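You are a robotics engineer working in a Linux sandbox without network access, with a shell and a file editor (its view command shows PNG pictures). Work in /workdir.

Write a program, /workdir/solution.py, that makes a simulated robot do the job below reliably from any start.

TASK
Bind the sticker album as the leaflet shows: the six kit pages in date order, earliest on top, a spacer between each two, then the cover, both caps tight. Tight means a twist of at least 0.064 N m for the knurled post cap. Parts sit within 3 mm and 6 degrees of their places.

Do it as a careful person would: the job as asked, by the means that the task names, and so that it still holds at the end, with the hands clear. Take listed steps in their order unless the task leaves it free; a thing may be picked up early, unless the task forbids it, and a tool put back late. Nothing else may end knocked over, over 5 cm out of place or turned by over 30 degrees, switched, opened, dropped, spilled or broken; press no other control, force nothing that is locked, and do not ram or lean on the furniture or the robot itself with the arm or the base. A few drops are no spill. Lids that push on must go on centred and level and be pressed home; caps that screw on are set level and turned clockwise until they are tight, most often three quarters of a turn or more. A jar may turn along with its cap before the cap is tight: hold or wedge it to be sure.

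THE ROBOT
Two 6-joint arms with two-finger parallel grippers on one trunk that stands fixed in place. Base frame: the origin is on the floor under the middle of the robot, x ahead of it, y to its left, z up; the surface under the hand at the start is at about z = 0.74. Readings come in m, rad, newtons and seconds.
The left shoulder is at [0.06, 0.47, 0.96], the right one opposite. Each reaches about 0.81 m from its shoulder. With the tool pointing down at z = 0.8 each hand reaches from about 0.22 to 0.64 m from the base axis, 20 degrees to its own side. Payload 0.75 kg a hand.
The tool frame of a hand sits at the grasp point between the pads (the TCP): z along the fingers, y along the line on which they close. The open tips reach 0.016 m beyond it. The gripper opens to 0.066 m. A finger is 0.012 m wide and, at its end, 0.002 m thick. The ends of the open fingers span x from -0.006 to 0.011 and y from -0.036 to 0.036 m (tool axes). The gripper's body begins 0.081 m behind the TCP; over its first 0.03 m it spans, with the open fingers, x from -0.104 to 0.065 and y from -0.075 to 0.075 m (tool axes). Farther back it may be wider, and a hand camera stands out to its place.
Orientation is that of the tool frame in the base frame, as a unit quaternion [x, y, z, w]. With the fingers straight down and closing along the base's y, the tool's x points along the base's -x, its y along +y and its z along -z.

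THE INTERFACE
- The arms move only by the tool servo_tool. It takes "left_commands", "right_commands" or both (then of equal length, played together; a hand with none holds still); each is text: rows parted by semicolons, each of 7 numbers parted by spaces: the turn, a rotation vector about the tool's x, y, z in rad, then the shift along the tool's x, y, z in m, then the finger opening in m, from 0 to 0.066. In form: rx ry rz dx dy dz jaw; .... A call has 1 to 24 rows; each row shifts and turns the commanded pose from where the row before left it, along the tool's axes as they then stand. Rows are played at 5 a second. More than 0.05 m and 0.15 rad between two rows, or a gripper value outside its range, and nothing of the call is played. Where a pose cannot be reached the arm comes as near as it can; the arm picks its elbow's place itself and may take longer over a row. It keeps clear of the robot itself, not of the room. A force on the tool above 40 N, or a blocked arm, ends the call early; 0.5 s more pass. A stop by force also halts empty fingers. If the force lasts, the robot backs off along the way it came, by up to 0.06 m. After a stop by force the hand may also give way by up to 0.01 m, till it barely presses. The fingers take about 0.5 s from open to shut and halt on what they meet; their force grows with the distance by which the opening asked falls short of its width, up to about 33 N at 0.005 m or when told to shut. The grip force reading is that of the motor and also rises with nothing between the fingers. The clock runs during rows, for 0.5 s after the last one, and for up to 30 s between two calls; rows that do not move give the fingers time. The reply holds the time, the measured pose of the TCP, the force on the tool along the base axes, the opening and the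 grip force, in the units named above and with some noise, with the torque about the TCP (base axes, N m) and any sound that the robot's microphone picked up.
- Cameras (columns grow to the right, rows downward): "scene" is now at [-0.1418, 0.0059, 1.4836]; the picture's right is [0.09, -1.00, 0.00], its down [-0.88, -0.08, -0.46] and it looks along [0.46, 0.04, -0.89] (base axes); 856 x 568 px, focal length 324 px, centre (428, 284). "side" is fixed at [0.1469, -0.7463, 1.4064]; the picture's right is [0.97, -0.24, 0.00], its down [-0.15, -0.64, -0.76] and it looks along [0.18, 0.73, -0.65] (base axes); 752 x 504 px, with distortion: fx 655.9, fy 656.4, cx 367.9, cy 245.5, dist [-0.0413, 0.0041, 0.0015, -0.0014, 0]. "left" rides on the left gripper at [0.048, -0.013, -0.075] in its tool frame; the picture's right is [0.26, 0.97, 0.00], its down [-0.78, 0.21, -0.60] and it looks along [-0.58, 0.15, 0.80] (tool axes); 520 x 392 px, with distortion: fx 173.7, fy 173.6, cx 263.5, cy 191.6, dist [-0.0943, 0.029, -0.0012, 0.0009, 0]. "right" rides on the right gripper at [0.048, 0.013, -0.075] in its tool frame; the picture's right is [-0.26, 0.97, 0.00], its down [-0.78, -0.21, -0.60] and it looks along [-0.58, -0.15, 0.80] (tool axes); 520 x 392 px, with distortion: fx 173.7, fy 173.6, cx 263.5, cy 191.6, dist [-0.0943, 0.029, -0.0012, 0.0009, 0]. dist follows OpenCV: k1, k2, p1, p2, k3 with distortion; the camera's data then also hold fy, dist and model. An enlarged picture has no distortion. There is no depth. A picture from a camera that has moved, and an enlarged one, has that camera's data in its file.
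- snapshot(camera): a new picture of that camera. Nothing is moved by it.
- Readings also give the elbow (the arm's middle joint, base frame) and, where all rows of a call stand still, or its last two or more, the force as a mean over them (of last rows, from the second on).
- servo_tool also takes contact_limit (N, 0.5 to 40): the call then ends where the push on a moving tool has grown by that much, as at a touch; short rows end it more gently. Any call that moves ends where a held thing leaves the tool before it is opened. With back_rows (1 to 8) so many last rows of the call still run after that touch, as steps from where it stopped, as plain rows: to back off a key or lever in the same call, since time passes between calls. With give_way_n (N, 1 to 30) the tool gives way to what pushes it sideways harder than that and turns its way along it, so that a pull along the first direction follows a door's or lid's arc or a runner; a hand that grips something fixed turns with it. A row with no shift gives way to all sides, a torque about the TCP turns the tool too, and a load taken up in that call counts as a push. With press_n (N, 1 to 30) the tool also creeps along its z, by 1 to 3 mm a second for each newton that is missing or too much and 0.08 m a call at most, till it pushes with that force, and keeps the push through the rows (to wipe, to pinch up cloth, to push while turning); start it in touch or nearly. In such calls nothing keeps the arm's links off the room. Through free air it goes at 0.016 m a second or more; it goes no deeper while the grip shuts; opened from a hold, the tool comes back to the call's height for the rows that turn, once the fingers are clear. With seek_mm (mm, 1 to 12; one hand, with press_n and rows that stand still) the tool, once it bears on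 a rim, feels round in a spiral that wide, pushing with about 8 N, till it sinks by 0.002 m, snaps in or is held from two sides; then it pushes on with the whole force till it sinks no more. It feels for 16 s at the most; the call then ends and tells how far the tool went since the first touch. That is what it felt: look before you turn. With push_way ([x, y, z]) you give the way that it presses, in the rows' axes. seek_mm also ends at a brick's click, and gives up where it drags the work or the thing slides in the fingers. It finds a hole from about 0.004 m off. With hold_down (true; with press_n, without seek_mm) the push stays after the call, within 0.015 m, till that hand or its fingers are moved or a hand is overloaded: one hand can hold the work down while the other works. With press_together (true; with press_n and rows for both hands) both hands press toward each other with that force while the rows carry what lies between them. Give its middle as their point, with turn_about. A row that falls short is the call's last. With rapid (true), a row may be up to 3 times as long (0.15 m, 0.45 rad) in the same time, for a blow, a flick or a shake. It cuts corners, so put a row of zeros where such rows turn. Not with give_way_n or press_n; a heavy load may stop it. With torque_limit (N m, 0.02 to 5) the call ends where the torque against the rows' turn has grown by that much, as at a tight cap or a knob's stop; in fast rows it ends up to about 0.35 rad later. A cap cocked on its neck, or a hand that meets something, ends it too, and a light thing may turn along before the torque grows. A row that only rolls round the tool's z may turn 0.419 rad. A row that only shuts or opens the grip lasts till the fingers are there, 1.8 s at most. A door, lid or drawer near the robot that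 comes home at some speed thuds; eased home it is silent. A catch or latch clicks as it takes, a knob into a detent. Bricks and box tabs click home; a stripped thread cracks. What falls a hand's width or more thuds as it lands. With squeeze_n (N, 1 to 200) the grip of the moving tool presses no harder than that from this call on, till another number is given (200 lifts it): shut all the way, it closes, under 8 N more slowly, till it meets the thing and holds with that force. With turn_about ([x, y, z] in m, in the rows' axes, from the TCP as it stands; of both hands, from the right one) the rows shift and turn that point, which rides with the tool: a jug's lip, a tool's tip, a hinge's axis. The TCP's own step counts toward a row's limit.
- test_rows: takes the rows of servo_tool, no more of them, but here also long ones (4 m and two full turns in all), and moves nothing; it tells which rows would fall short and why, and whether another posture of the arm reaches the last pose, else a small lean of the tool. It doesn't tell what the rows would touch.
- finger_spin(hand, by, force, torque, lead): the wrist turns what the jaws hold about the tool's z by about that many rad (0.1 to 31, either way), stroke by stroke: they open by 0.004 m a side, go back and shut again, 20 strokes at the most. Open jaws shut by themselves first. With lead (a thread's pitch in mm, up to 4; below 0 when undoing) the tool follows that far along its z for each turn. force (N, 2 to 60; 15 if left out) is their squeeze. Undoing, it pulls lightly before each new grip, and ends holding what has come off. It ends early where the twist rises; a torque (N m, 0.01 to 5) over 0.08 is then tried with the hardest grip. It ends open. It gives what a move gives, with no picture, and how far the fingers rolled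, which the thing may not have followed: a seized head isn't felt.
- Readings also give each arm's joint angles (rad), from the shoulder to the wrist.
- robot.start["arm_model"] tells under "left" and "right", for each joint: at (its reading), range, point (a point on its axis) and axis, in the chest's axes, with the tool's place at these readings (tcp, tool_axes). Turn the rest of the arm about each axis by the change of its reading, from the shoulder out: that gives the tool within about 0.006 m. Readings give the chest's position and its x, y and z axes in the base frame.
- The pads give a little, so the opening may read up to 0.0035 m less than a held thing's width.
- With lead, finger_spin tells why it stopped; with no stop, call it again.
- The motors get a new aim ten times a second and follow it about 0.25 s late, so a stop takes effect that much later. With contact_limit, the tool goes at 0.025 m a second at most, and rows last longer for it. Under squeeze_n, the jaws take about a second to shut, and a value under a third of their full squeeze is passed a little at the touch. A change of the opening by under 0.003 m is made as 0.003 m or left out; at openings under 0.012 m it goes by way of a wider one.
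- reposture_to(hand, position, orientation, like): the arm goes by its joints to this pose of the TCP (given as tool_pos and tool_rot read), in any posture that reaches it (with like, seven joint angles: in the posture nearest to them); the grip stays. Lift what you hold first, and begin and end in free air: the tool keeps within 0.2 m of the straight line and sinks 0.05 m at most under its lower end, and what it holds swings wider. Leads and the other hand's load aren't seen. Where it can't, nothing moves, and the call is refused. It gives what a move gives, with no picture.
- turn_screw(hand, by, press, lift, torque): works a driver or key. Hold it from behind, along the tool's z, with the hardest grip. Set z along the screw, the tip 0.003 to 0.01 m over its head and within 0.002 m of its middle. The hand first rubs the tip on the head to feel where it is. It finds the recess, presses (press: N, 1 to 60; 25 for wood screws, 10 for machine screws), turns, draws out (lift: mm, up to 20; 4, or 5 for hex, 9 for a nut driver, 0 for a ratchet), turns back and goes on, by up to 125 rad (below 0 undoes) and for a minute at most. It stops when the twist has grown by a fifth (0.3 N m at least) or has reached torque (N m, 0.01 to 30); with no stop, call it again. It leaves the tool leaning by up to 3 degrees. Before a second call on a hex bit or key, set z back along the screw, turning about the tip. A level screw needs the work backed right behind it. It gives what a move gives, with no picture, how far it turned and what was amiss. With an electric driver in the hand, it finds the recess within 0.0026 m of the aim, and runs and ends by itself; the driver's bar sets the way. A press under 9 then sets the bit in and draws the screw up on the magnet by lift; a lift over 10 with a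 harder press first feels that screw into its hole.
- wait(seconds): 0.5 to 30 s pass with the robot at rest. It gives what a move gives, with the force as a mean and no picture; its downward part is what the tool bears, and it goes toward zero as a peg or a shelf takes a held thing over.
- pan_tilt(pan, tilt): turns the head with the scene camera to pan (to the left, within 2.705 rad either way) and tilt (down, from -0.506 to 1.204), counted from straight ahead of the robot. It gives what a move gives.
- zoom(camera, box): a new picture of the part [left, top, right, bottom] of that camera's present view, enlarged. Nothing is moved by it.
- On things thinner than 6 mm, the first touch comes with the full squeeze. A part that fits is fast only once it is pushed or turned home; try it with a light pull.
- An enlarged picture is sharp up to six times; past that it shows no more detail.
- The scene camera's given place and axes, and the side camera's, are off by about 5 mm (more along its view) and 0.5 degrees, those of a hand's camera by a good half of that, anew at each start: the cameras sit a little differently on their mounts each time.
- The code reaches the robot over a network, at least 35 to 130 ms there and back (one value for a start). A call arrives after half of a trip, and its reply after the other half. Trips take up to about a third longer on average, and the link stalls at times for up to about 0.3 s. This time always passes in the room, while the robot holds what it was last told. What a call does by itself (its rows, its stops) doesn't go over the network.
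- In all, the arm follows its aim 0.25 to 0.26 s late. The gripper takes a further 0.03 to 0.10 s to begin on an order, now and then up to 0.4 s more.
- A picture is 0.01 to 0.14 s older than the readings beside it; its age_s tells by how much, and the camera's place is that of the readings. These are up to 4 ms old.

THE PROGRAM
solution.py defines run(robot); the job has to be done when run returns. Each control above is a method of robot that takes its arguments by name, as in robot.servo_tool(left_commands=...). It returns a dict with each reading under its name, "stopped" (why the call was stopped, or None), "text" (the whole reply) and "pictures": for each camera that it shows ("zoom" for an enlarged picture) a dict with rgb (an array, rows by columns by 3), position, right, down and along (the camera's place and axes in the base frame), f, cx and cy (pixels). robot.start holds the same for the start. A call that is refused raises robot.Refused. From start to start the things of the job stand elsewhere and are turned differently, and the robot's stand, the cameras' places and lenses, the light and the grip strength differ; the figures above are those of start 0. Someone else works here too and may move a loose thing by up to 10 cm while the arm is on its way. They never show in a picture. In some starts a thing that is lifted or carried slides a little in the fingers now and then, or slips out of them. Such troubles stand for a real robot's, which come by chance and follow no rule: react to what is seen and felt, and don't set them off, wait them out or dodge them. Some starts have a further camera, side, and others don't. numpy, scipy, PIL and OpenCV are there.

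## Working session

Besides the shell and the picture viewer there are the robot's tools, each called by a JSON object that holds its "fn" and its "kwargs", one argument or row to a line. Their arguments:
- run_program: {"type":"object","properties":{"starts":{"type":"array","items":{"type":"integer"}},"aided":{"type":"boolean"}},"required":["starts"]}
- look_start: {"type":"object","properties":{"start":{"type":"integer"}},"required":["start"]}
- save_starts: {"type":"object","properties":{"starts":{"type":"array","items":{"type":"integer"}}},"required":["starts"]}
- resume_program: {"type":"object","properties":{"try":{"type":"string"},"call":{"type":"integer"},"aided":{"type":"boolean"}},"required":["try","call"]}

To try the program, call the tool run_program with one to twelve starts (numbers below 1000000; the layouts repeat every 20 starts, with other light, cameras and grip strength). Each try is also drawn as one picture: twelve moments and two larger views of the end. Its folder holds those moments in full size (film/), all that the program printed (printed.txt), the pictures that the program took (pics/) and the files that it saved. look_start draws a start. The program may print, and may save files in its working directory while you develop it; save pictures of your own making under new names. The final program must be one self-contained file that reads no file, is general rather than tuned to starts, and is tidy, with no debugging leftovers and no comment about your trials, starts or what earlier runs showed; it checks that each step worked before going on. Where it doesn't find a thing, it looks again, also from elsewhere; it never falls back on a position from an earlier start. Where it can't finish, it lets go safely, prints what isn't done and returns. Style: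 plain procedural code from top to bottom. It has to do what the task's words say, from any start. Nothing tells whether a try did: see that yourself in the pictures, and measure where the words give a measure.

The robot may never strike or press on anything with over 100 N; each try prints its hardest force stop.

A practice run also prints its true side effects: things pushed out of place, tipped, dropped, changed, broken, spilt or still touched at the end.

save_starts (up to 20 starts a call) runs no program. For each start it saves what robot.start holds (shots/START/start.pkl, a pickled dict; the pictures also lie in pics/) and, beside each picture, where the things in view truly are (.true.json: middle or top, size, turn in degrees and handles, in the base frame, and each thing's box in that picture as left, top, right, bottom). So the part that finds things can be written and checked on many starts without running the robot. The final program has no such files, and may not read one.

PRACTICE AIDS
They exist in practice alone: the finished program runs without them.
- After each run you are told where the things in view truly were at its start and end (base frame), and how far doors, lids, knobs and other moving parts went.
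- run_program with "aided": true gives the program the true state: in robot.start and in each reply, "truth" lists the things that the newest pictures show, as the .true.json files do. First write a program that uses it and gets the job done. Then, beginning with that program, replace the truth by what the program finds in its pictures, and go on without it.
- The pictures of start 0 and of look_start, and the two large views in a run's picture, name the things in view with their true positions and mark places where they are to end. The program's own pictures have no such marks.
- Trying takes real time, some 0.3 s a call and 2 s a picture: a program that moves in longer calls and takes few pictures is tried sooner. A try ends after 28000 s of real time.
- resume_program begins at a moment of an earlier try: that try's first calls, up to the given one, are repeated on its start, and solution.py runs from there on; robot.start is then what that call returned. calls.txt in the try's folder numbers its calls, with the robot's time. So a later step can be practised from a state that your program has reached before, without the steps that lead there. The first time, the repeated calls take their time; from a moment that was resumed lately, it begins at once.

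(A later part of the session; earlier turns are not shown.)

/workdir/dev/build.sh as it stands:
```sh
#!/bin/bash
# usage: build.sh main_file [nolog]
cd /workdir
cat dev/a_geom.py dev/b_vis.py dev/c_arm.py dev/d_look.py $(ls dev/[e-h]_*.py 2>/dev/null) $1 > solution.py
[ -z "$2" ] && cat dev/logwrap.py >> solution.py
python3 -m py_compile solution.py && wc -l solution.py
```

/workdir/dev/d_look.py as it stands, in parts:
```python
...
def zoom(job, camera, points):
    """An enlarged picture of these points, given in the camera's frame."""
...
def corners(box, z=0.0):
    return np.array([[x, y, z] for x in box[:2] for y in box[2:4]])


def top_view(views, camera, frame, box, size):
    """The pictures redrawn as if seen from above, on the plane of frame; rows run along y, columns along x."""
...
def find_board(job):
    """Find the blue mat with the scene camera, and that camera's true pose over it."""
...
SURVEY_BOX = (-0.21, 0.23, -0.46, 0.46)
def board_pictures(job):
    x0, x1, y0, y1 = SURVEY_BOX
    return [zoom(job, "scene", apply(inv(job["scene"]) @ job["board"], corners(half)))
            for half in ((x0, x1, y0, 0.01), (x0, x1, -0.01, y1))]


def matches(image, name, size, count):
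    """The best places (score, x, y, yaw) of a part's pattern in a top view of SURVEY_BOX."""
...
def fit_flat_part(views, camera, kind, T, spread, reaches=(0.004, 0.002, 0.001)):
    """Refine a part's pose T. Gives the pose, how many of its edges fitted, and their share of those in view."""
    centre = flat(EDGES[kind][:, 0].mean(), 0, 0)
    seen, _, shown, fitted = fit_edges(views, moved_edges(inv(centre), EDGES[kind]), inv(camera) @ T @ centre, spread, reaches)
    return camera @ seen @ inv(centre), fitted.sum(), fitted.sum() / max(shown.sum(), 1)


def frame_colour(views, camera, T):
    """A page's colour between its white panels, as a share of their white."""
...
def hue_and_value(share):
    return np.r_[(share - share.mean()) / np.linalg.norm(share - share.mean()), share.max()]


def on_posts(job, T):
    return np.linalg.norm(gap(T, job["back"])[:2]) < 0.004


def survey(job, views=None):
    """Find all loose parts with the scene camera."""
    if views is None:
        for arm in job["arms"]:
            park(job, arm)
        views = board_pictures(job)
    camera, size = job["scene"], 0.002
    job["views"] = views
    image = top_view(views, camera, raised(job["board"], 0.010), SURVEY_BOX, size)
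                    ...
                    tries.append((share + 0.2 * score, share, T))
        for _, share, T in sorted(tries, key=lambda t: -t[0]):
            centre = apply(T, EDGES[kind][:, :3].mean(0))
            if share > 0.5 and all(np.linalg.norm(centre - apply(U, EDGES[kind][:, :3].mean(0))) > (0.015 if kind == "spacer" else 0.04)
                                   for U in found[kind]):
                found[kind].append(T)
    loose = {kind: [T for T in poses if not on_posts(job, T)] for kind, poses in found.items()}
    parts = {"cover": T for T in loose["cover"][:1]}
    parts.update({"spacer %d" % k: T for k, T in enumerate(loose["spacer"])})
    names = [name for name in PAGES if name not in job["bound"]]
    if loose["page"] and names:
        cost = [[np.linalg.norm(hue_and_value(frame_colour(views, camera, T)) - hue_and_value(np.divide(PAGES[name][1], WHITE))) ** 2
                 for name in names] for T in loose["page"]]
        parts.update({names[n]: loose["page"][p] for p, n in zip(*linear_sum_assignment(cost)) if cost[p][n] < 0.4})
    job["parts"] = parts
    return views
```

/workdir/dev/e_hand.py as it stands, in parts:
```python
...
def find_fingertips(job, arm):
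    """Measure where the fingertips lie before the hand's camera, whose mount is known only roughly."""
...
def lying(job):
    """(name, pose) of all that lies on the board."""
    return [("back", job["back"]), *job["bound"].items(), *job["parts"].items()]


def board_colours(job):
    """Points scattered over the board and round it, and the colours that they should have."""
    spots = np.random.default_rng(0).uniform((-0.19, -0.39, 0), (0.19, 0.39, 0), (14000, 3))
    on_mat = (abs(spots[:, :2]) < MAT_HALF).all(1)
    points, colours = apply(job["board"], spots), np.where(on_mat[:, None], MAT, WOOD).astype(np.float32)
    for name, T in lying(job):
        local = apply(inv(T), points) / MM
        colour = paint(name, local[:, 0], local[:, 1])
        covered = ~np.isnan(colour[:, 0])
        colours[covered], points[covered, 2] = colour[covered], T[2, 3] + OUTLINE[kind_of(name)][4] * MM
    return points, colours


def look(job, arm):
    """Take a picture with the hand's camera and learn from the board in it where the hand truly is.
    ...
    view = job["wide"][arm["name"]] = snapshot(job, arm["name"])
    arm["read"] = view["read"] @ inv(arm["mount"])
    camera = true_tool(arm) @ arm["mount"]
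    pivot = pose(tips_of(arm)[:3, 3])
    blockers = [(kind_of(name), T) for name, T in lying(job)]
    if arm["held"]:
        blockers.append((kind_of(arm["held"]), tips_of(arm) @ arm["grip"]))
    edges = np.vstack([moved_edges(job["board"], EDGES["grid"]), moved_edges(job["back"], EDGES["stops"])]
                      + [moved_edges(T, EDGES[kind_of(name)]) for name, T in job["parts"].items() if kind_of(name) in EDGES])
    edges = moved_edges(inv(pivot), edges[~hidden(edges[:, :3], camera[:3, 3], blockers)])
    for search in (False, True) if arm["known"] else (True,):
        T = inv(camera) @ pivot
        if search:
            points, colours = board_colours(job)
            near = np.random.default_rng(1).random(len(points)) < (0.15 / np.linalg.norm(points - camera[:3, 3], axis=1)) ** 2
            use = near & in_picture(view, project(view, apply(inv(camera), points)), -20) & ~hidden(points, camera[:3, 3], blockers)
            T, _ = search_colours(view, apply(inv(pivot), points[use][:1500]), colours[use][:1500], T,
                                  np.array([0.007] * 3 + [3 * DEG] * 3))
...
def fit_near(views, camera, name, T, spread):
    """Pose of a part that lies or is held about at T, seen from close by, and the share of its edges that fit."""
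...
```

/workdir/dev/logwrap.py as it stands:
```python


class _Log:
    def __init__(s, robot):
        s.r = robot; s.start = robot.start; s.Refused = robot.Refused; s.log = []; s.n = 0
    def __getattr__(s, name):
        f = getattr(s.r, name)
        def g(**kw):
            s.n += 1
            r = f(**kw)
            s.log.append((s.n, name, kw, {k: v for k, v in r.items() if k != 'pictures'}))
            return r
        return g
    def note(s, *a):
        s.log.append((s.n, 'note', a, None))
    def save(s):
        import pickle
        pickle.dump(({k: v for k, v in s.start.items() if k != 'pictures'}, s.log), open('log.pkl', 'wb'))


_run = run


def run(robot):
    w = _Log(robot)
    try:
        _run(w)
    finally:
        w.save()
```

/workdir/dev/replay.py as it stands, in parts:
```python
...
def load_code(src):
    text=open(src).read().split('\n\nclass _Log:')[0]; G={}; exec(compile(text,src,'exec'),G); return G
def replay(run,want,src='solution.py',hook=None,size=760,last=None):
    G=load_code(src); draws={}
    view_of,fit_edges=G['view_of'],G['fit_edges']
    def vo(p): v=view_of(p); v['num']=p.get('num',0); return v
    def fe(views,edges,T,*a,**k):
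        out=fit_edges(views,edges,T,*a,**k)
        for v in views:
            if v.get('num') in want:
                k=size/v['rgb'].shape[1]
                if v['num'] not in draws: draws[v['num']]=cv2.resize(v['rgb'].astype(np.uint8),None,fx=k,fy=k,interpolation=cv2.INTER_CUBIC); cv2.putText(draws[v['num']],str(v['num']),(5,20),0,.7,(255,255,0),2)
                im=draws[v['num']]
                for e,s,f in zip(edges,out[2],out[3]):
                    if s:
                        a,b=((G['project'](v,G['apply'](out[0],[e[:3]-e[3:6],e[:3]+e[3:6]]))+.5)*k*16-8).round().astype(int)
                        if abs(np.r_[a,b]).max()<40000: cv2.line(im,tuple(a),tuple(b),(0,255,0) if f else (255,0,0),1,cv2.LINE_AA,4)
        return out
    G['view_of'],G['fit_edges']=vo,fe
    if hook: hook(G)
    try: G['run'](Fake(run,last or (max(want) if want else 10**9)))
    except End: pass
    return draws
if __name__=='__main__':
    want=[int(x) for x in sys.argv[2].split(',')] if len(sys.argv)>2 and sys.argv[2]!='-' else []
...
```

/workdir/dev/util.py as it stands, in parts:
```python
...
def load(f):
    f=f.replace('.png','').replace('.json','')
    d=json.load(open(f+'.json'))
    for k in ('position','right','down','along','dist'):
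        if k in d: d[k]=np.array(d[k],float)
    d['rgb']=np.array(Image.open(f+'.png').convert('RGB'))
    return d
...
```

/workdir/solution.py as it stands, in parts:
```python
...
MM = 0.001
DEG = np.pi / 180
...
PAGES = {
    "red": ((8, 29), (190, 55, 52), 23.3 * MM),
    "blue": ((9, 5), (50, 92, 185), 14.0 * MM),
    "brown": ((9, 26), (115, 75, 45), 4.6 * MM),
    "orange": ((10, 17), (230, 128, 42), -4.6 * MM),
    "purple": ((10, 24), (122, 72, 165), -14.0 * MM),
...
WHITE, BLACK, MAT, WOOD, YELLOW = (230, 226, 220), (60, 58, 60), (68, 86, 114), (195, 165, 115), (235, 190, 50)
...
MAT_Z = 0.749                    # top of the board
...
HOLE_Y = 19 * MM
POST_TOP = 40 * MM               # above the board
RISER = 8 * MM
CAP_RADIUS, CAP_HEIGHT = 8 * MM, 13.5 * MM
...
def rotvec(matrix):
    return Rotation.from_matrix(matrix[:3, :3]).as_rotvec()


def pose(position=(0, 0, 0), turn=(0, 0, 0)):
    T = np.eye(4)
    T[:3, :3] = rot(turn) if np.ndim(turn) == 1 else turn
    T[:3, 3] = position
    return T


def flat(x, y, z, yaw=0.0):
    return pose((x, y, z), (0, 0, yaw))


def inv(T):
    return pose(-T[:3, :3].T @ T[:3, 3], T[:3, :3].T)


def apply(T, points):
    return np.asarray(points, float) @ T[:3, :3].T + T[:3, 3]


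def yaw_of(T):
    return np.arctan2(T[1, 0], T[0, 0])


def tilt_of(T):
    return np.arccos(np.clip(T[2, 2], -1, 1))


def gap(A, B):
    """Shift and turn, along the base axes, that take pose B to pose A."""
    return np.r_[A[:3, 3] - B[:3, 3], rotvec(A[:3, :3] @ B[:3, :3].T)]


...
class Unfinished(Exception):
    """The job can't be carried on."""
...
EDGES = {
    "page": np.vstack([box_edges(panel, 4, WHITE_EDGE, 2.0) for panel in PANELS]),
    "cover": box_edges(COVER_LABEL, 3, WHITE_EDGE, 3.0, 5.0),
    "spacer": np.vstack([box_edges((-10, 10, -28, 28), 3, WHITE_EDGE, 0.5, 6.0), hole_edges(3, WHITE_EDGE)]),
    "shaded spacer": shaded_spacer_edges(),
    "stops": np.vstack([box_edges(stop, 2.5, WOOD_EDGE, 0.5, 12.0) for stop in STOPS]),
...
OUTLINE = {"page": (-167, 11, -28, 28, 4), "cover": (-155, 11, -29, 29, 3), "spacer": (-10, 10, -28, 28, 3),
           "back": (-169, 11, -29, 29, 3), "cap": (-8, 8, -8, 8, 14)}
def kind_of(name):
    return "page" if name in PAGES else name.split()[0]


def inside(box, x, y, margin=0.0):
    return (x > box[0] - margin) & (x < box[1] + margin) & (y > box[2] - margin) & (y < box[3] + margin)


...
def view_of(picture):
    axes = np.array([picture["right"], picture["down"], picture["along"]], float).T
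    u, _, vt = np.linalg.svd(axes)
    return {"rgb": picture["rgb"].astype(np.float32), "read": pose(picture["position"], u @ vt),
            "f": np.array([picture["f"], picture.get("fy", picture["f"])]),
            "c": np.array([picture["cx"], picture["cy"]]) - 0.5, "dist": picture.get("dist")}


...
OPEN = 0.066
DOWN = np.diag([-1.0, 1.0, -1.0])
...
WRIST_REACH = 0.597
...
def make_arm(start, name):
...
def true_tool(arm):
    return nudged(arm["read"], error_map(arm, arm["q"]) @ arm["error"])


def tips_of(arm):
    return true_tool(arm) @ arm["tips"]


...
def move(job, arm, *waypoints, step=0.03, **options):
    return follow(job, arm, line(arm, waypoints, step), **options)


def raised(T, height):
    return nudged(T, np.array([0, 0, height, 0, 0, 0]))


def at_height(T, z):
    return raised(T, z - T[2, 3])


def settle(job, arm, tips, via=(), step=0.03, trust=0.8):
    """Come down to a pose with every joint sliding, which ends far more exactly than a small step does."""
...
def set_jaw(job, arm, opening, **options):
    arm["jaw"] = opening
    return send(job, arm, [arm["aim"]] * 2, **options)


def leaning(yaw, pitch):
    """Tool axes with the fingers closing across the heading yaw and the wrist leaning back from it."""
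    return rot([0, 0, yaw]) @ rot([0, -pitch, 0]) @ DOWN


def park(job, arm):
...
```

View /workdir/tmp/a.png

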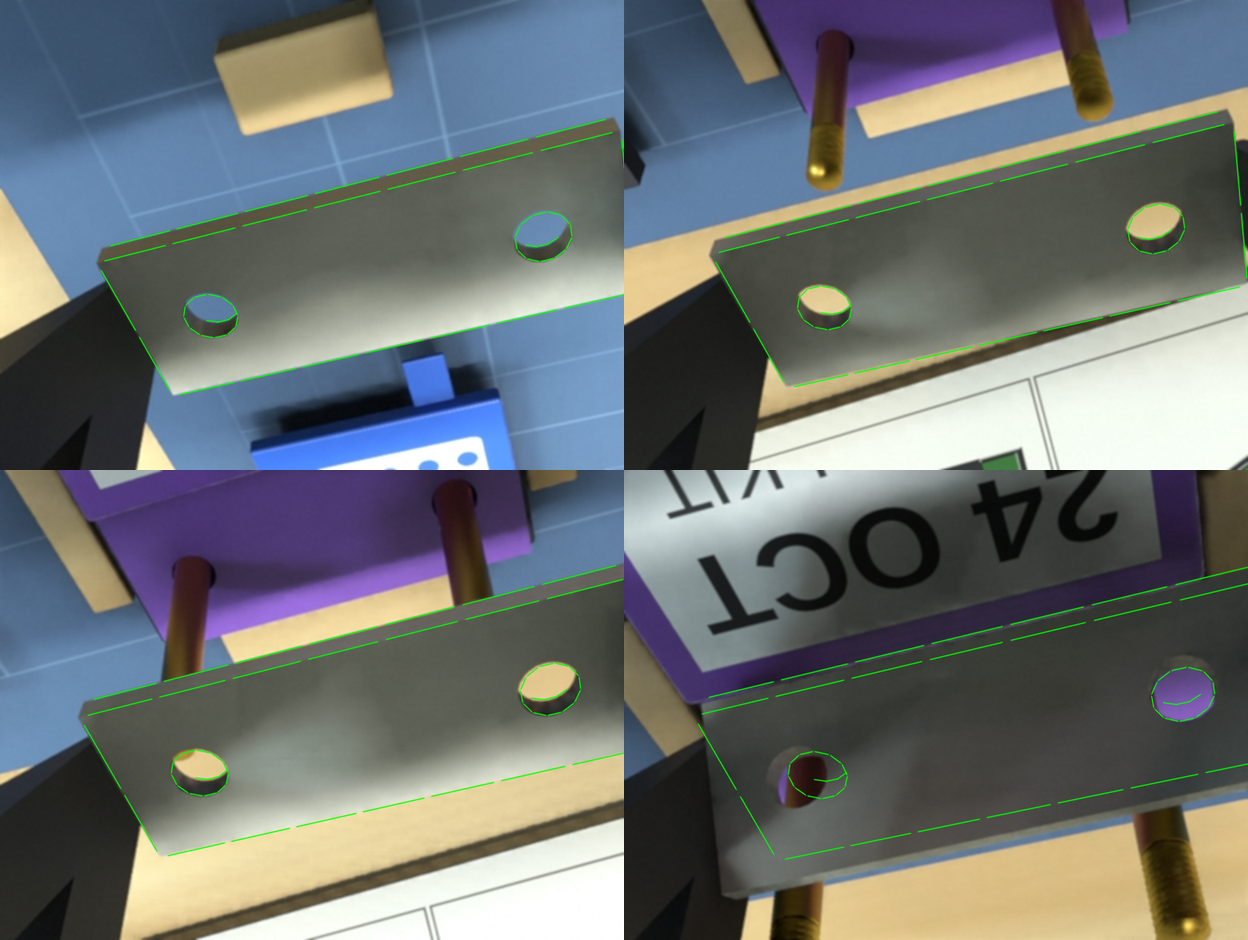

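```bash
cd /workdir
python3 - <<'EOF'
s=open('dev/d_look.py').read()
i=s.index('def survey(job')
s=s[:i]+'''def centre_of(name, T):
    return apply(T, (sum(OUTLINE[kind_of(name)][:2]) / 2 * MM, 0, 0))


def covered(job, points, margin, things):
    """Which points lie over or under one of the things, each a (name, pose)."""
    result = np.zeros(points.shape[:-1], bool)
    for name, T in things:
        local = apply(inv(T), points) / MM
        result |= inside(OUTLINE[kind_of(name)], local[..., 0], local[..., 1], margin / MM)
    return result


def levelled(job, views, name, T):
    """Depth is what the scene camera sees worst: put a part that lies level onto its riser or onto the mat."""
    middle = centre_of(name, T)
    on_riser = not job["risers"] or any(np.linalg.norm(centre_of(*riser)[:2] - middle[:2]) < 0.012 for riser in job["risers"])
    z = MAT_Z + RISER * on_riser
    if tilt_of(T) > 2 * DEG or abs(middle[2] - z) > 0.0055:
        return T
    ray = middle - job["scene"][:3, 3]
    guess = flat(*(T[:3, 3] + ray * (z - middle[2]) / ray[2])[:2], z, yaw_of(T))
    return fit_flat_part(views, job["scene"], kind_of(name), guess, [0.004, 0.004, 1e-5, 1e-4, 1e-4, 0.05], (0.002, 0.001))[0]


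def find_flat_parts(job, views):
    """Poses of the pages, the cover and the spacers that lie about, by kind."""
    camera, size = job["scene"], 0.002
    image = top_view(views, camera, raised(job["board"], 0.010), SURVEY_BOX, size)
    found = {"page": [], "cover": [], "spacer": []}
    for name, count in (("red", 20), ("cover", 3), ("spacer", 12)):
        kind = kind_of(name)
        tries = []
        for score, place in matches(image, name, size, count):
            if score > 0.45:
                guess = raised(job["board"] @ place, RISER - 0.001)
                turned = guess @ flat(2 * EDGES[kind][:, 0].mean(), 0, 0, np.pi)
                for T in (guess, turned) if kind == "page" else (guess,):
                    T, _, share = fit_flat_part(views, camera, kind, T, [0.004, 0.004, 0.004, 0.02, 0.02, 0.05])
                    tries.append((share + 0.2 * score, share, T))
        for _, share, T in sorted(tries, key=lambda t: -t[0]):
            apart = [np.linalg.norm(centre_of(name, T) - centre_of(name, U)) for U in found[kind]]
            if share > 0.5 and min(apart, default=1) > (0.015 if kind == "spacer" else 0.04):
                found[kind].append(T)
    return {kind: [levelled(job, views, kind, T) for T in poses if not on_posts(job, T)] for kind, poses in found.items()}


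def find_caps(job, views, others):
    """Rough places of the brass caps that stand about."""
    size, frame = 0.001, raised(job["board"], CAP_HEIGHT / 2)
    red, green, blue = np.moveaxis(top_view(views, job["scene"], frame, SURVEY_BOX, size), 2, 0)
    x, y = np.meshgrid(np.arange(*SURVEY_BOX[:2], size), np.arange(*SURVEY_BOX[2:], size))
    free = ~covered(job, apply(frame, np.dstack([x, y, 0 * x])), 0.006, others)
    brass = (blue < 0.55 * green) & (green > 0.62 * red) & (green < red) & (red > 30) & free
    shape = cv2.getStructuringElement(cv2.MORPH_ELLIPSE, (21, 17)).astype(np.float32)
    ring = np.pad(shape, 6) / shape.sum() * 1.4 - 0.4 / shape.sum()
    score = cv2.filter2D(brass.astype(np.float32), -1, ring)
    caps = []
    while score.max() > 0.35 and len(caps) < 2:
        row, column = np.unravel_index(score.argmax(), score.shape)
        print("cap score", score.max())
        caps.append(job["board"] @ flat(x[row, column], y[row, column], 0))
        cv2.circle(score, (int(column), int(row)), 14, 0, -1)
    return caps


def survey(job, views=None):
    """Find all loose parts with the scene camera."""
    if views is None:
        for arm in job["arms"]:
            park(job, arm)
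        views = board_pictures(job)
    loose = find_flat_parts(job, views)
    parts = {"cover": T for T in loose["cover"][:1]}
    parts.update({"spacer %d" % k: T for k, T in enumerate(loose["spacer"])})
    names = [name for name in PAGES if name not in job["bound"]]
    if loose["page"] and names:
        cost = [[np.linalg.norm(hue_and_value(frame_colour(views, job["scene"], T))
                                - hue_and_value(np.divide(PAGES[name][1], WHITE))) ** 2 for name in names] for T in loose["page"]]
        parts.update({names[n]: loose["page"][p] for p, n in zip(*linear_sum_assignment(cost)) if cost[p][n] < 0.4})
    job["risers"] = job["risers"] or list(parts.items())
    caps = find_caps(job, views, [("back", job["back"]), *parts.items()])
    job["parts"] = {**parts, **{"cap %d" % k: T for k, T in enumerate(caps)}}
    for n, T in job["parts"].items():
        L = inv(job["board"]) @ T
        print("   ", n, (L[:3, 3] / MM).round(1), (rotvec(L) / DEG).round(1), end=";")
    print()
'''
open('dev/d_look.py','w').write(s)
s=open('dev/e_hand.py').read()
s=s.replace('''for name, T in job["parts"].items() if kind_of(name) in EDGES])''','''for name, T in job["parts"].items()
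                         if kind_of(name) in EDGES and abs(T[2, 3] - MAT_Z - RISER) < 1e-4])''')
s=s.replace('''        covered = ~np.isnan(colour[:, 0])
        colours[covered], points[covered, 2] = colour[covered],''','''        painted = ~np.isnan(colour[:, 0])
        colours[painted], points[painted, 2] = colour[painted],''')
open('dev/e_hand.py','w').write(s)
EOF
cat > dev/f_plan.py <<'EOF'

# ---------------------------------------------------------------- what each arm can reach

GRIPPER = np.array([[x, y, z] for x in np.linspace(-0.104, 0.065, 9) for y in np.linspace(-0.075, 0.075, 7)
                    for z in (-0.097, -0.127)] + [[x, 0, z] for x in (-0.04, 0.04) for z in (-0.16, -0.2, -0.24)])
GRIP_PLACES = {"spacer": (0, -3), "page": (-55, -70, -85, -100, -115), "cover": (-55, -70, -85, -100)}


def strain(job, arm, tips):
    """For each of a stack of poses: zero if easy, growing toward the limits of reach and room, infinite beyond."""
    wrist = tips @ inv(arm["tips"]) @ (0, 0, -0.1997, 1)
    distance = np.linalg.norm(wrist[:, :3] - arm["error"][12:15] - arm["points"][1], axis=1)
    points = GRIPPER @ np.swapaxes(tips[:, :3, :3], 1, 2) + tips[:, None, :3, 3]
    x, y, z = np.moveaxis(apply(inv(job["back"]), points), -1, 0)
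    board = z - np.where(inside(OUTLINE["back"], x / MM, y / MM, 10), 0.022, 0.006)
    platform = np.maximum(points[..., 0] - 0.18, points[..., 2] - 0.835)
    leaflet = 0.87 * (0.066 + 0.565 * z - x)
    room = np.minimum(board, np.minimum(platform, leaflet)).min(1)
    cost = (np.maximum(distance - 0.56, 0) / 0.02) ** 2 + (np.maximum(0.03 - room, 0) / 0.015) ** 2
    return np.where((distance < WRIST_REACH) & (room > 0.008), cost, np.inf)


def grips(name):
    """Ways to take a part: the fingertips' poses in its frame, and how awkward each is."""
    places = GRIP_PLACES[kind_of(name)]
    choices = [(x, pitch) for x in places for pitch in range(0, 49, 3)]
    return (np.array([pose((x * MM, 0, 0), leaning(0, pitch * DEG)) for x, pitch in choices]),
            np.array([((pitch - 10) / 15) ** 2 + ((x - places[0]) / (4 if places[0] == 0 else 30)) ** 2 for x, pitch in choices]))


def grip_strain(job, arm, T, poses):
    return np.maximum(strain(job, arm, T @ poses), strain(job, arm, raised(T, 0.035) @ poses))


def faces(name, T):
    """The poses that stand for the same placing of a part."""
    return [T, T @ flat(0, 0, 0, np.pi)] if kind_of(name) == "spacer" else [T]


def free_places(job, name):
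    """Poses on the mat where a part can lie with room for the fingers beside it."""
    x0, x1, y0, y1, _ = OUTLINE[kind_of(name)]
    outline = np.array([[x, y, 0] for x in np.linspace(x0 - 5, x1 + 5, 2 + (x1 - x0) // 12)
                        for y in np.linspace(y0 - 11, y1 + 11, 8)]) * MM
    middle = flat(-(x0 + x1) / 2 * MM, 0, 0)
    places = np.array([job["board"] @ flat(x, y, 0, yaw * DEG) @ middle for x in np.arange(-0.14, -0.04, 0.005)
                       for y in np.arange(-0.2, 0.2, 0.005) for yaw in (0, -20, 20, -45, 45)])
    things = [thing for thing in lying(job) if thing[0] != name] + job["risers"]
    return places[~covered(job, outline @ np.swapaxes(places[:, :3, :3], 1, 2) + places[:, None, :3, 3], 0.001, things).any(1)]


def plan_carry(job, names, goal):
    """Choose among these parts, the arms and the grips: (name, arm, its pose, grip, where to).

    A part that no arm can bring straight to its goal goes first to a place on the mat from which one can.
    """
    poses, awkward = grips(names[0])
    arms = job["arms"]
    starts = [(name, k, T, awkward + grip_strain(job, arm, T, poses))
              for name in names for T in faces(name, job["parts"][name]) for k, arm in enumerate(arms)]
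    ends = [grip_strain(job, arm, goal, poses) for arm in arms]
    options = [((cost + ends[k]).min(), name, k, T, poses[(cost + ends[k]).argmin()], goal) for name, k, T, cost in starts]
    if min(option[0] for option in options) > 14:
        places = free_places(job, names[0])
        for place in places[::1 + len(places) // 400]:
            there = [grip_strain(job, arm, place, poses) for arm in arms]
            onward = 8 + min((awkward + a + b).min() for a, b in zip(there, ends))
            options += [(onward + (cost + there[k]).min(), name, k, T, poses[(cost + there[k]).argmin()], place)
                        for name, k, T, cost in starts]
    cost, name, k, T, grip, target = min(options, key=lambda option: option[0])
    if cost == np.inf:
        raise Unfinished("the %s lies out of reach" % names[0])
    print("PLAN", name, arms[k]["name"], "cost %.1f" % cost, "x %.0f pitch %.0f" % (grip[0, 3] / MM, np.arccos(-grip[2, 2]) / DEG),
          "direct" if target is goal else ((inv(job["board"]) @ target)[:2, 3].round(3), round(yaw_of(target) / DEG)))
    return name, arms[k], T, grip, target
EOF
cat > dev/g_stack.py <<'EOF'

# ---------------------------------------------------------------- pages, spacers and cover

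SQUEEZE = 14
CARRY_Z = MAT_Z + POST_TOP + 0.022
TIP_CORNERS = np.array([[-0.005, 0, 0], [0.005, 0, 0]])
UNITS = np.array([MM] * 3 + [DEG] * 3)


def lowest_tip(tips):
    return apply(tips, TIP_CORNERS)[:, 2].min()


def held_pose(arm):
    return tips_of(arm) @ arm["grip"]


def rise(job, arm, z=CARRY_Z):
    here = tips_of(arm)
    if here[2, 3] < z - 0.005:
        move(job, arm, at_height(here, z), step=0.015)


def go_over(job, arm, tips):
    """Clear the way, and bring the open hand over a pose, at a height that passes all on the board."""
    for other in job["arms"]:
        if other is not arm:
            park(job, other)
    rise(job, arm)
    arm["jaw"] = OPEN
    move(job, arm, at_height(tips, CARRY_Z + (0.015 if arm["known"] else 0.035)))


def sure_look(job, arm):
    """Look; if the board isn't made out, look again from higher up."""
    for _ in range(3):
        view, camera = look(job, arm)
        if camera is not None:
            return view, camera
        move(job, arm, raised(tips_of(arm), 0.02))
    raise Unfinished("the %s hand's camera does not find the board" % arm["name"])


def close_views(job, arm, name, T, camera):
    box = (-0.015, 0.015, -0.034, 0.034) if kind_of(name) == "spacer" else (-0.085, 0.0, -0.03, 0.03)
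    return zoom(job, arm["name"], apply(inv(camera) @ T, corners(box, 0.003)))


def find_lying(job, arm, name, T, spread):
    """The pose of a part that should lie about at T, seen with the hand's camera, or None."""
    view, camera = sure_look(job, arm)
    views = [view] if kind_of(name) == "page" else [view, close_views(job, arm, name, T, camera)]
    U, share = fit_near(views, camera, name, T, spread)
    print("  lying", name, "%.2f" % share, (gap(U, T) / UNITS).round(1))
    return U if share > 0.6 else None


def check_grip(job, arm, spread=(0.002, 0.0003, 0.0015, 2 * DEG, 4 * DEG, 0.7 * DEG)):
    """See how the held part sits in the fingers. Gives how far it has shifted, or None if it isn't seen there."""
    name, camera, T = arm["held"], true_tool(arm) @ arm["mount"], held_pose(arm)
    close = close_views(job, arm, name, T, camera)
    for tilt in (0, 8, -8, 16, -16, 28, -28):
        turned = tips_of(arm) @ pose(turn=(0, tilt * DEG, 0)) @ arm["grip"]
        U, share = fit_near([close], camera, name, turned, spread)
        print("  grip", tilt, "%.2f" % share, (gap(U, T) / UNITS).round(1))
        if share > 0.65:
            arm["grip"] = inv(tips_of(arm)) @ U
            return gap(U, T)
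    return None


def let_go(job, arm):
    arm["held"] = None
    set_jaw(job, arm, OPEN)
    rise(job, arm)


def sink(job, arm, tips, step=0.004, slack=0.001):
    """Go down to a pose, and on for as long as friction keeps the hand above it."""
    stop = move(job, arm, tips, step=step)
    extra = 0.0
    for _ in range(3):
        short = tips_of(arm)[2, 3] - tips[2, 3]
        if stop or short < slack:
            break
        extra += short
        stop = move(job, arm, raised(tips, -extra), step=0.01)
    print("  sunk", (gap(tips_of(arm), tips) / UNITS).round(1), "extra %.1f" % (extra / MM), arm["force"])
    return stop


def take(job, arm, name, T, grip):
    """Pick a part up by its side edges. False if it wasn't there or didn't come up."""
    spread = (0.004, 0.004, 0.003, 2 * DEG, 2 * DEG, 3 * DEG)
    go_over(job, arm, T @ grip)
    sure_look(job, arm)
    for attempt in range(4):
        tips = T @ grip
        floor = max(centre_of(name, T)[2] - 0.0035, MAT_Z - 0.0005)
        tips = raised(tips, floor - lowest_tip(tips))
        hover = raised(tips, (T @ grip)[2, 3] + (0.014 if attempt == 0 else 0.009) - floor)
        settle(job, arm, hover)
        T = find_lying(job, arm, name, T, spread)
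        if T is None:
            rise(job, arm)
            return False
        if tilt_of(T) < 3 * DEG:
            T = flat(*T[:2, 3], centre_of(name, T)[2], yaw_of(T))
        miss = gap(tips_of(arm), T @ grip)
        print("  over", (miss / UNITS).round(1))
        if np.linalg.norm(miss[:2]) < 0.002 and abs(miss[5]) < 1.5 * DEG:
            break
    tips = T @ grip
    tips = raised(tips, max(centre_of(name, T)[2] - 0.0035, MAT_Z - 0.0005) - lowest_tip(tips))
    sink(job, arm, tips)
    set_jaw(job, arm, 0.0, squeeze_n=SQUEEZE)
    width = 2 * OUTLINE[kind_of(name)][3] * MM
    print("  width %.1f" % (arm["width"] / MM))
    if abs(arm["width"] - width + 0.001) > 0.003:
        let_go(job, arm)
        return False
    seen = inv(tips_of(arm)) @ T
    arm["held"], arm["grip"] = name, pose(seen[:3, 3] * (1, 0, 1), (0, rotvec(seen @ DOWN)[1], 0)) @ pose(turn=DOWN)
    del job["parts"][name]
    if move(job, arm, raised(tips_of(arm), 0.016), step=0.008) or check_grip(job, arm) is None:
        sink(job, arm, raised(tips, 0.002))
        let_go(job, arm)
        return False
    return True


def lowest_point(name):
    return -0.003 if name == "cover" else 0.0


def line_up(job, arm):
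    """Bring the held part's holes to just over the posts."""
    over = raised(job["back"], POST_TOP + 0.002 - lowest_point(arm["held"]))
    if settle(job, arm, raised(over, 0.008) @ inv(arm["grip"]), trust=1.0):
        return False
    sure_look(job, arm)
    if check_grip(job, arm) is None:
        return False
    for attempt in range(14):
        if settle(job, arm, over @ inv(arm["grip"]), trust=0.7 if attempt < 2 else 0.5):
            return False
        for looked in (False, True):
            miss = gap(held_pose(arm), over)
            error = np.hypot(abs(miss[0]) + HOLE_Y * abs(miss[5]), miss[1])
            print("  lined", looked, (miss / UNITS).round(1))
            if error > 0.0006 + 0.00005 * attempt or abs(miss[2]) > 0.0015:
                break
            if looked:
                return True
            look(job, arm)
    return False


def thread(job, arm, goal):
    """Put the held part on the posts, lower it and let go."""
    name = arm["held"]
    here = held_pose(arm)
    over = at_height(job["back"], CARRY_Z + 0.004)
    if move(job, arm, at_height(here, over[2, 3]) @ inv(arm["grip"]), over @ inv(arm["grip"])):
        return False
    sure_look(job, arm)
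    for _ in range(4):
        if not line_up(job, arm):
            return False
        entered = raised(job["back"], max(POST_TOP - 0.005, 0) - lowest_point(name))
        if move(job, arm, entered @ inv(arm["grip"]), step=0.003):
            return False
        print("  entered", (gap(held_pose(arm), entered) / UNITS).round(1), arm["force"])
        shift = check_grip(job, arm)
        if shift is not None and abs(shift[4]) < 3 * DEG and held_pose(arm)[2, 3] < entered[2, 3] + 0.003:
            break
        move(job, arm, raised(tips_of(arm), 0.015), step=0.008)
    else:
        return False
    tips = goal @ inv(arm["grip"])
    tips = raised(tips, max(goal[2, 3] + 0.002 - lowest_tip(tips), 0.002))
    if tips[2, 3] < tips_of(arm)[2, 3]:
        move(job, arm, tips, step=0.004)
    print("  lowered", (gap(tips_of(arm), tips) / UNITS).round(1), arm["force"])
    let_go(job, arm)
    return True


def set_down(job, arm, place):
    """Lay the held part on the mat."""
    name = arm["held"]
    tips = place @ inv(arm["grip"])
    move(job, arm, at_height(tips_of(arm), CARRY_Z), at_height(tips, CARRY_Z))
    look(job, arm)
    sink(job, arm, raised(tips, max(MAT_Z + 0.0005 - lowest_tip(tips), 0)), step=0.008, slack=0.0015)
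    here = held_pose(arm)
    let_go(job, arm)
    return flat(*here[:2, 3], MAT_Z, yaw_of(here))


def bind(job, wanted, goal):
    """Bring one part to its place on the posts, starting afresh from a look at the board when a step fails."""
    for _ in range(10):
        names = [name for name in job["parts"] if name.split()[0] == wanted]
        if not names:
            survey(job)
            continue
        name, arm, T, grip, target = plan_carry(job, names, goal)
        if not take(job, arm, name, T, grip):
            survey(job)
        elif target is not goal:
            T = set_down(job, arm, target)
            job["parts"][name] = T
        elif thread(job, arm, goal):
            if find_lying(job, arm, name, goal, (0.001, 0.001, 0.001, 1 * DEG, 1 * DEG, 1 * DEG)) is None:
                raise Unfinished("not seated")
            job["bound"][name if wanted != "spacer" else "spacer bound %d" % len(job["bound"])] = goal
            return
        else:
            raise Unfinished("threading failed")
    raise Unfinished("the %s could not be put on the posts" % wanted)


def stack(job):
    """The pages from the latest to the earliest with a spacer between each two, then the cover."""
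    steps = []
    for number, name in enumerate(sorted(PAGES, key=lambda name: PAGES[name][0], reverse=True)):
        steps += [(name, 3 + 4 * number), ("spacer", 4 + 4 * number)]
    for name, level in steps[:-1] + [("cover", 3 + 4 * len(PAGES))]:
        bind(job, name, raised(job["back"], level * MM))
EOF
cat > dev/main.py <<'EOF'


def run(robot):
    np.set_printoptions(suppress=True, precision=2, linewidth=200)
    start = robot.start
    job = {"robot": robot, "arms": [make_arm(start, name) for name in ("left", "right")], "bound": {}, "parts": {}, "risers": [],
           "wide": {name: view_of(start["pictures"][name]) for name in ("left", "right")}}
    try:
        for arm in job["arms"]:
            park(job, arm)
            find_fingertips(job, arm)
        survey(job, find_board(job))
        stack(job)
    except Unfinished as trouble:
        print("Not done:", trouble)
EOF
dev/build.sh dev/main.py; cat > dev/plan_test.py <<'EOF'
import sys,pickle,time,json; sys.path.insert(0,'dev')
import replay,util; G=replay.load_code('solution.py'); globals().update(G)
def make(k):
    st=pickle.load(open('shots/%d/start.pkl'%k,'rb')); t=json.load(open('shots/%d/pics/000_scene.true.json'%k))
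    t=t if isinstance(t,list) else t.get('things',t)
    bx,by=[x for x in t if 'board' in x['name']][0]['centre'][:2]
    W={n:flat(bx+.129,by+y,.757) for n,y in zip(['brown','green','red','orange','purple','blue','cover'],[.308,.22,.132,.044,-.22,-.308,-.132])}
    for i,y in enumerate([.3,.21,.12,-.21,-.3]): W['spacer %d'%i]=flat(bx-.1,by+y,.757)
    job=dict(arms=[make_arm(st,n) for n in('left','right')],board=flat(bx,by,.749),back=flat(bx+.129,by-.044,.749),bound={},risers=list(W.items()))
    for i,x in enumerate([x for x in t if 'cap' in x['name']]): W['cap %d'%i]=flat(*x['centre'][:2],.749)
    job['parts']=W; return job
if __name__=='__main__':
  for k in map(int,sys.argv[1:]):
    job=make(k); out=[]; G['print']=lambda *a: out.append(' '.join(str(x) for x in a[1:]).replace('array','').replace('direct','').replace('cost ','c').replace('pitch ','p').replace('spacer ','s').replace('left','L').replace('right','R'))
    def bind(job,wanted,goal):
        for _ in range(3):
            names=[n for n in job['parts'] if n.split()[0]==wanted]
            try: name,arm,T,grip,target=plan_carry(job,names,goal)
            except Unfinished as e: out.append('!!!'+str(e)); return
            if target is goal: del job['parts'][name]; return
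            job['parts'][name]=target
    G['bind']=bind; t=time.time(); stack(job); print(k,job['board'][:2,3],'%.1fs'%(time.time()-t),' | '.join(out))
EOF
python3 dev/plan_test.py 0 1 2 3 8 10 14 15 18
```

```text
1196 solution.py
0 [ 0.39 -0.02] 1.0s green L c6.3 x -85 p33  | s3 R c0.4 x 0 p18  | purple R c0.0 x -55 p9  | s4 R c0.4 x 0 p18  | orange R c2.1 x -70 p27  | s2 R c3.9 x 0 p18  | brown L c6.2 x -85 p36  | s0 L c8.5 x 0 p9 (([-0.07, -0.01]), 0) | s0 R c0.5 x 0 p18  | blue R c0.0 x -55 p9  | s1 L c8.5 x 0 p9 (([-0.07, -0.01]), 0) | s1 R c0.5 x 0 p18  | red L c6.3 x -85 p36  | cover R c0.0 x -55 p9 
1 [ 0.39 -0.07] 2.1s green L c8.5 x -55 p3 (([-0.057,  0.04 ]), 0) | green R c0.2 x -55 p3  | s2 R c0.0 x 0 p9  | purple R c0.0 x -55 p9  | s3 R c0.0 x 0 p9  | orange R c0.3 x -55 p15  | s4 R c0.0 x 0 p9  | brown L c8.5 x -55 p3 (([-0.057,  0.04 ]), 0) | brown R c0.2 x -55 p3  | s0 L c8.0 x 0 p9 (([-0.095,  0.045]), 0) | s0 R c0.0 x 0 p9  | blue R c0.0 x -55 p9  | s1 L c8.0 x 0 p9 (([-0.095,  0.045]), 0) | s1 R c0.0 x 0 p9  | red R c5.9 x -85 p33  | cover R c0.0 x -55 p9 
2 [0.44 0.08] 1.0s green L c0.9 x -70 p21  | s0 L c4.2 x 0 p33  | purple R c6.1 x -85 p36  | s1 L c4.1 x 0 p33  | orange L c0.9 x -70 p21  | s2 L c4.0 x 0 p36  | brown L c1.0 x -70 p21  | s3 R c12.0 x 0 p9 (([-0.1  , -0.115]), 0) | s3 L c4.0 x 0 p36  | blue R c6.0 x -85 p36  | s4 R c12.0 x 0 p9 (([-0.1  , -0.115]), 0) | s4 L c4.0 x 0 p36  | red L c1.0 x -70 p21  | cover R c6.1 x -85 p36 
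3 [0.39 0.08] 0.1s green L c0.1 x -55 p15  | s0 L c1.3 x 0 p24  | purple R c3.1 x -70 p30  | s1 L c1.3 x 0 p24  | orange L c0.1 x -55 p15  | s2 L c1.4 x 0 p24  | brown L c0.1 x -55 p15  | s3 R c8.7 x -3 p42  | blue R c3.1 x -70 p30  | s4 R c8.4 x -3 p42  | red L c0.1 x -55 p15  | cover R c3.2 x -70 p30 
8 [ 0.44 -0.02] 1.0s green L c10.9 x -115 p39  | s3 R c2.2 x 0 p30  | purple R c0.3 x -55 p18  | s4 R c2.2 x 0 p30  | orange R c4.7 x -85 p33  | s2 R c5.3 x 0 p33  | brown L c10.8 x -115 p39  | s0 L c10.2 x 0 p9 (([-0.095,  0.045]), 0) | s0 R c2.2 x 0 p30  | blue R c0.4 x -55 p18  | s1 L c10.2 x 0 p9 (([-0.095,  0.045]), 0) | s1 R c2.2 x 0 p30  | red L c10.7 x -115 p39  | cover R c0.4 x -55 p18 
10 [ 0.44 -0.07] 2.1s green L c8.0 x -55 p9 (([-0.062,  0.035]), 0) | green R c0.0 x -55 p9  | s3 R c0.6 x 0 p21  | purple R c0.0 x -55 p9  | s4 R c0.6 x 0 p21  | orange R c1.3 x -70 p24  | s2 R c0.6 x 0 p21  | brown L c8.0 x -55 p9 (([-0.062,  0.035]), 0) | brown R c0.0 x -55 p9  | s0 L c8.6 x 0 p9 (([-0.1  ,  0.035]), -20) | s0 R c0.6 x 0 p21  | blue R c0.0 x -55 p9  | s1 L c8.6 x 0 p9 (([-0.1  ,  0.035]), -20) | s1 R c0.6 x 0 p21  | red R c10.1 x -100 p42  | cover R c0.0 x -55 p9 
14 [0.44 0.03] 1.3s green L c3.8 x -85 p30  | s3 R c7.0 x -3 p36  | purple R c1.9 x -70 p27  | s4 R c6.7 x 0 p39  | orange L c3.8 x -85 p30  | s0 L c14.4 x 0 p9 (([-0.095,  0.035]), 0) | s0 R c6.4 x 0 p39  | brown L c3.8 x -85 p30  | s1 L c14.2 x 0 p9 (([-0.095,  0.035]), 0) | s1 R c6.2 x 0 p39  | blue R c1.9 x -70 p27  | s2 L c14.2 x 0 p9 (([-0.095,  0.035]), 0) | s2 R c6.2 x 0 p39  | red L c3.8 x -85 p30  | cover R c2.0 x -70 p27 
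15 [ 0.49 -0.07] 2.4s green L c8.5 x -55 p12 (([-0.062,  0.05 ]), 0) | green R c0.4 x -70 p15  | s3 R c2.5 x 0 p30  | purple R c0.4 x -70 p15  | s4 R c2.5 x 0 p30  | orange R c3.6 x -85 p30  | s2 R c2.6 x 0 p33  | brown L c8.4 x -55 p12 (([-0.062,  0.05 ]), 0) | brown R c0.4 x -70 p15  | s0 L c10.5 x 0 p9 (([-0.14,  0.06]), 0) | s0 R c2.5 x 0 p30  | blue R c0.4 x -70 p15  | s1 L c10.6 x 0 p9 (([-0.14,  0.06]), 0) | s1 R c2.6 x 0 p30  | red L c10.1 x -70 p27 (([-0.062,  0.025]), 0) | red R c0.4 x -70 p15  | cover R c0.5 x -70 p15 
18 [0.49 0.08] 1.0s green L c2.9 x -85 p27  | !!!the spacer 0 lies out of reach | purple R c10.8 x -115 p39  | s0 L c11.4 x -3 p45  | orange L c3.0 x -85 p27  | s1 L c10.6 x -3 p45  | brown L c3.0 x -85 p27  | s2 L c10.1 x -3 p45  | blue R c10.7 x -115 p39  | s3 R c18.3 x 0 p9 (([-0.14 , -0.145]), -45) | s3 L c10.3 x -3 p45  | red L c3.0 x -85 p27  | cover R c10.6 x -100 p45 
```

```bash
cd /workdir && python3 - <<'EOF'
s=open('dev/f_plan.py').read()
s=s.replace('''    board = z - np.where(inside(OUTLINE["back"], x / MM, y / MM, 10), 0.022, 0.006)
''','''    album = max([T[2, 3] - MAT_Z for T in job["bound"].values()], default=0)
    board = z - np.where(inside(OUTLINE["back"], x / MM, y / MM, 10), album, 0.006)
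''')
open('dev/f_plan.py','w').write(s)
EOF
dev/build.sh dev/main.py; python3 dev/plan_test.py 18
```

```text
1197 solution.py
18 [0.49 0.08] 0.9s green L c2.9 x -85 p27  | s0 L c9.8 x -3 p45  | purple R c10.8 x -115 p39  | s1 L c9.5 x -3 p45  | orange L c3.0 x -85 p27  | s2 L c9.3 x -3 p45  | brown L c3.0 x -85 p27  | s3 R c17.9 x 0 p9 (([-0.14 , -0.145]), -45) | s3 L c9.9 x -3 p45  | blue R c10.7 x -115 p39  | s4 R c17.9 x 0 p9 (([-0.14 , -0.145]), -45) | s4 L c9.9 x -3 p45  | red L c3.0 x -85 p27  | cover R c10.6 x -100 p45 
```

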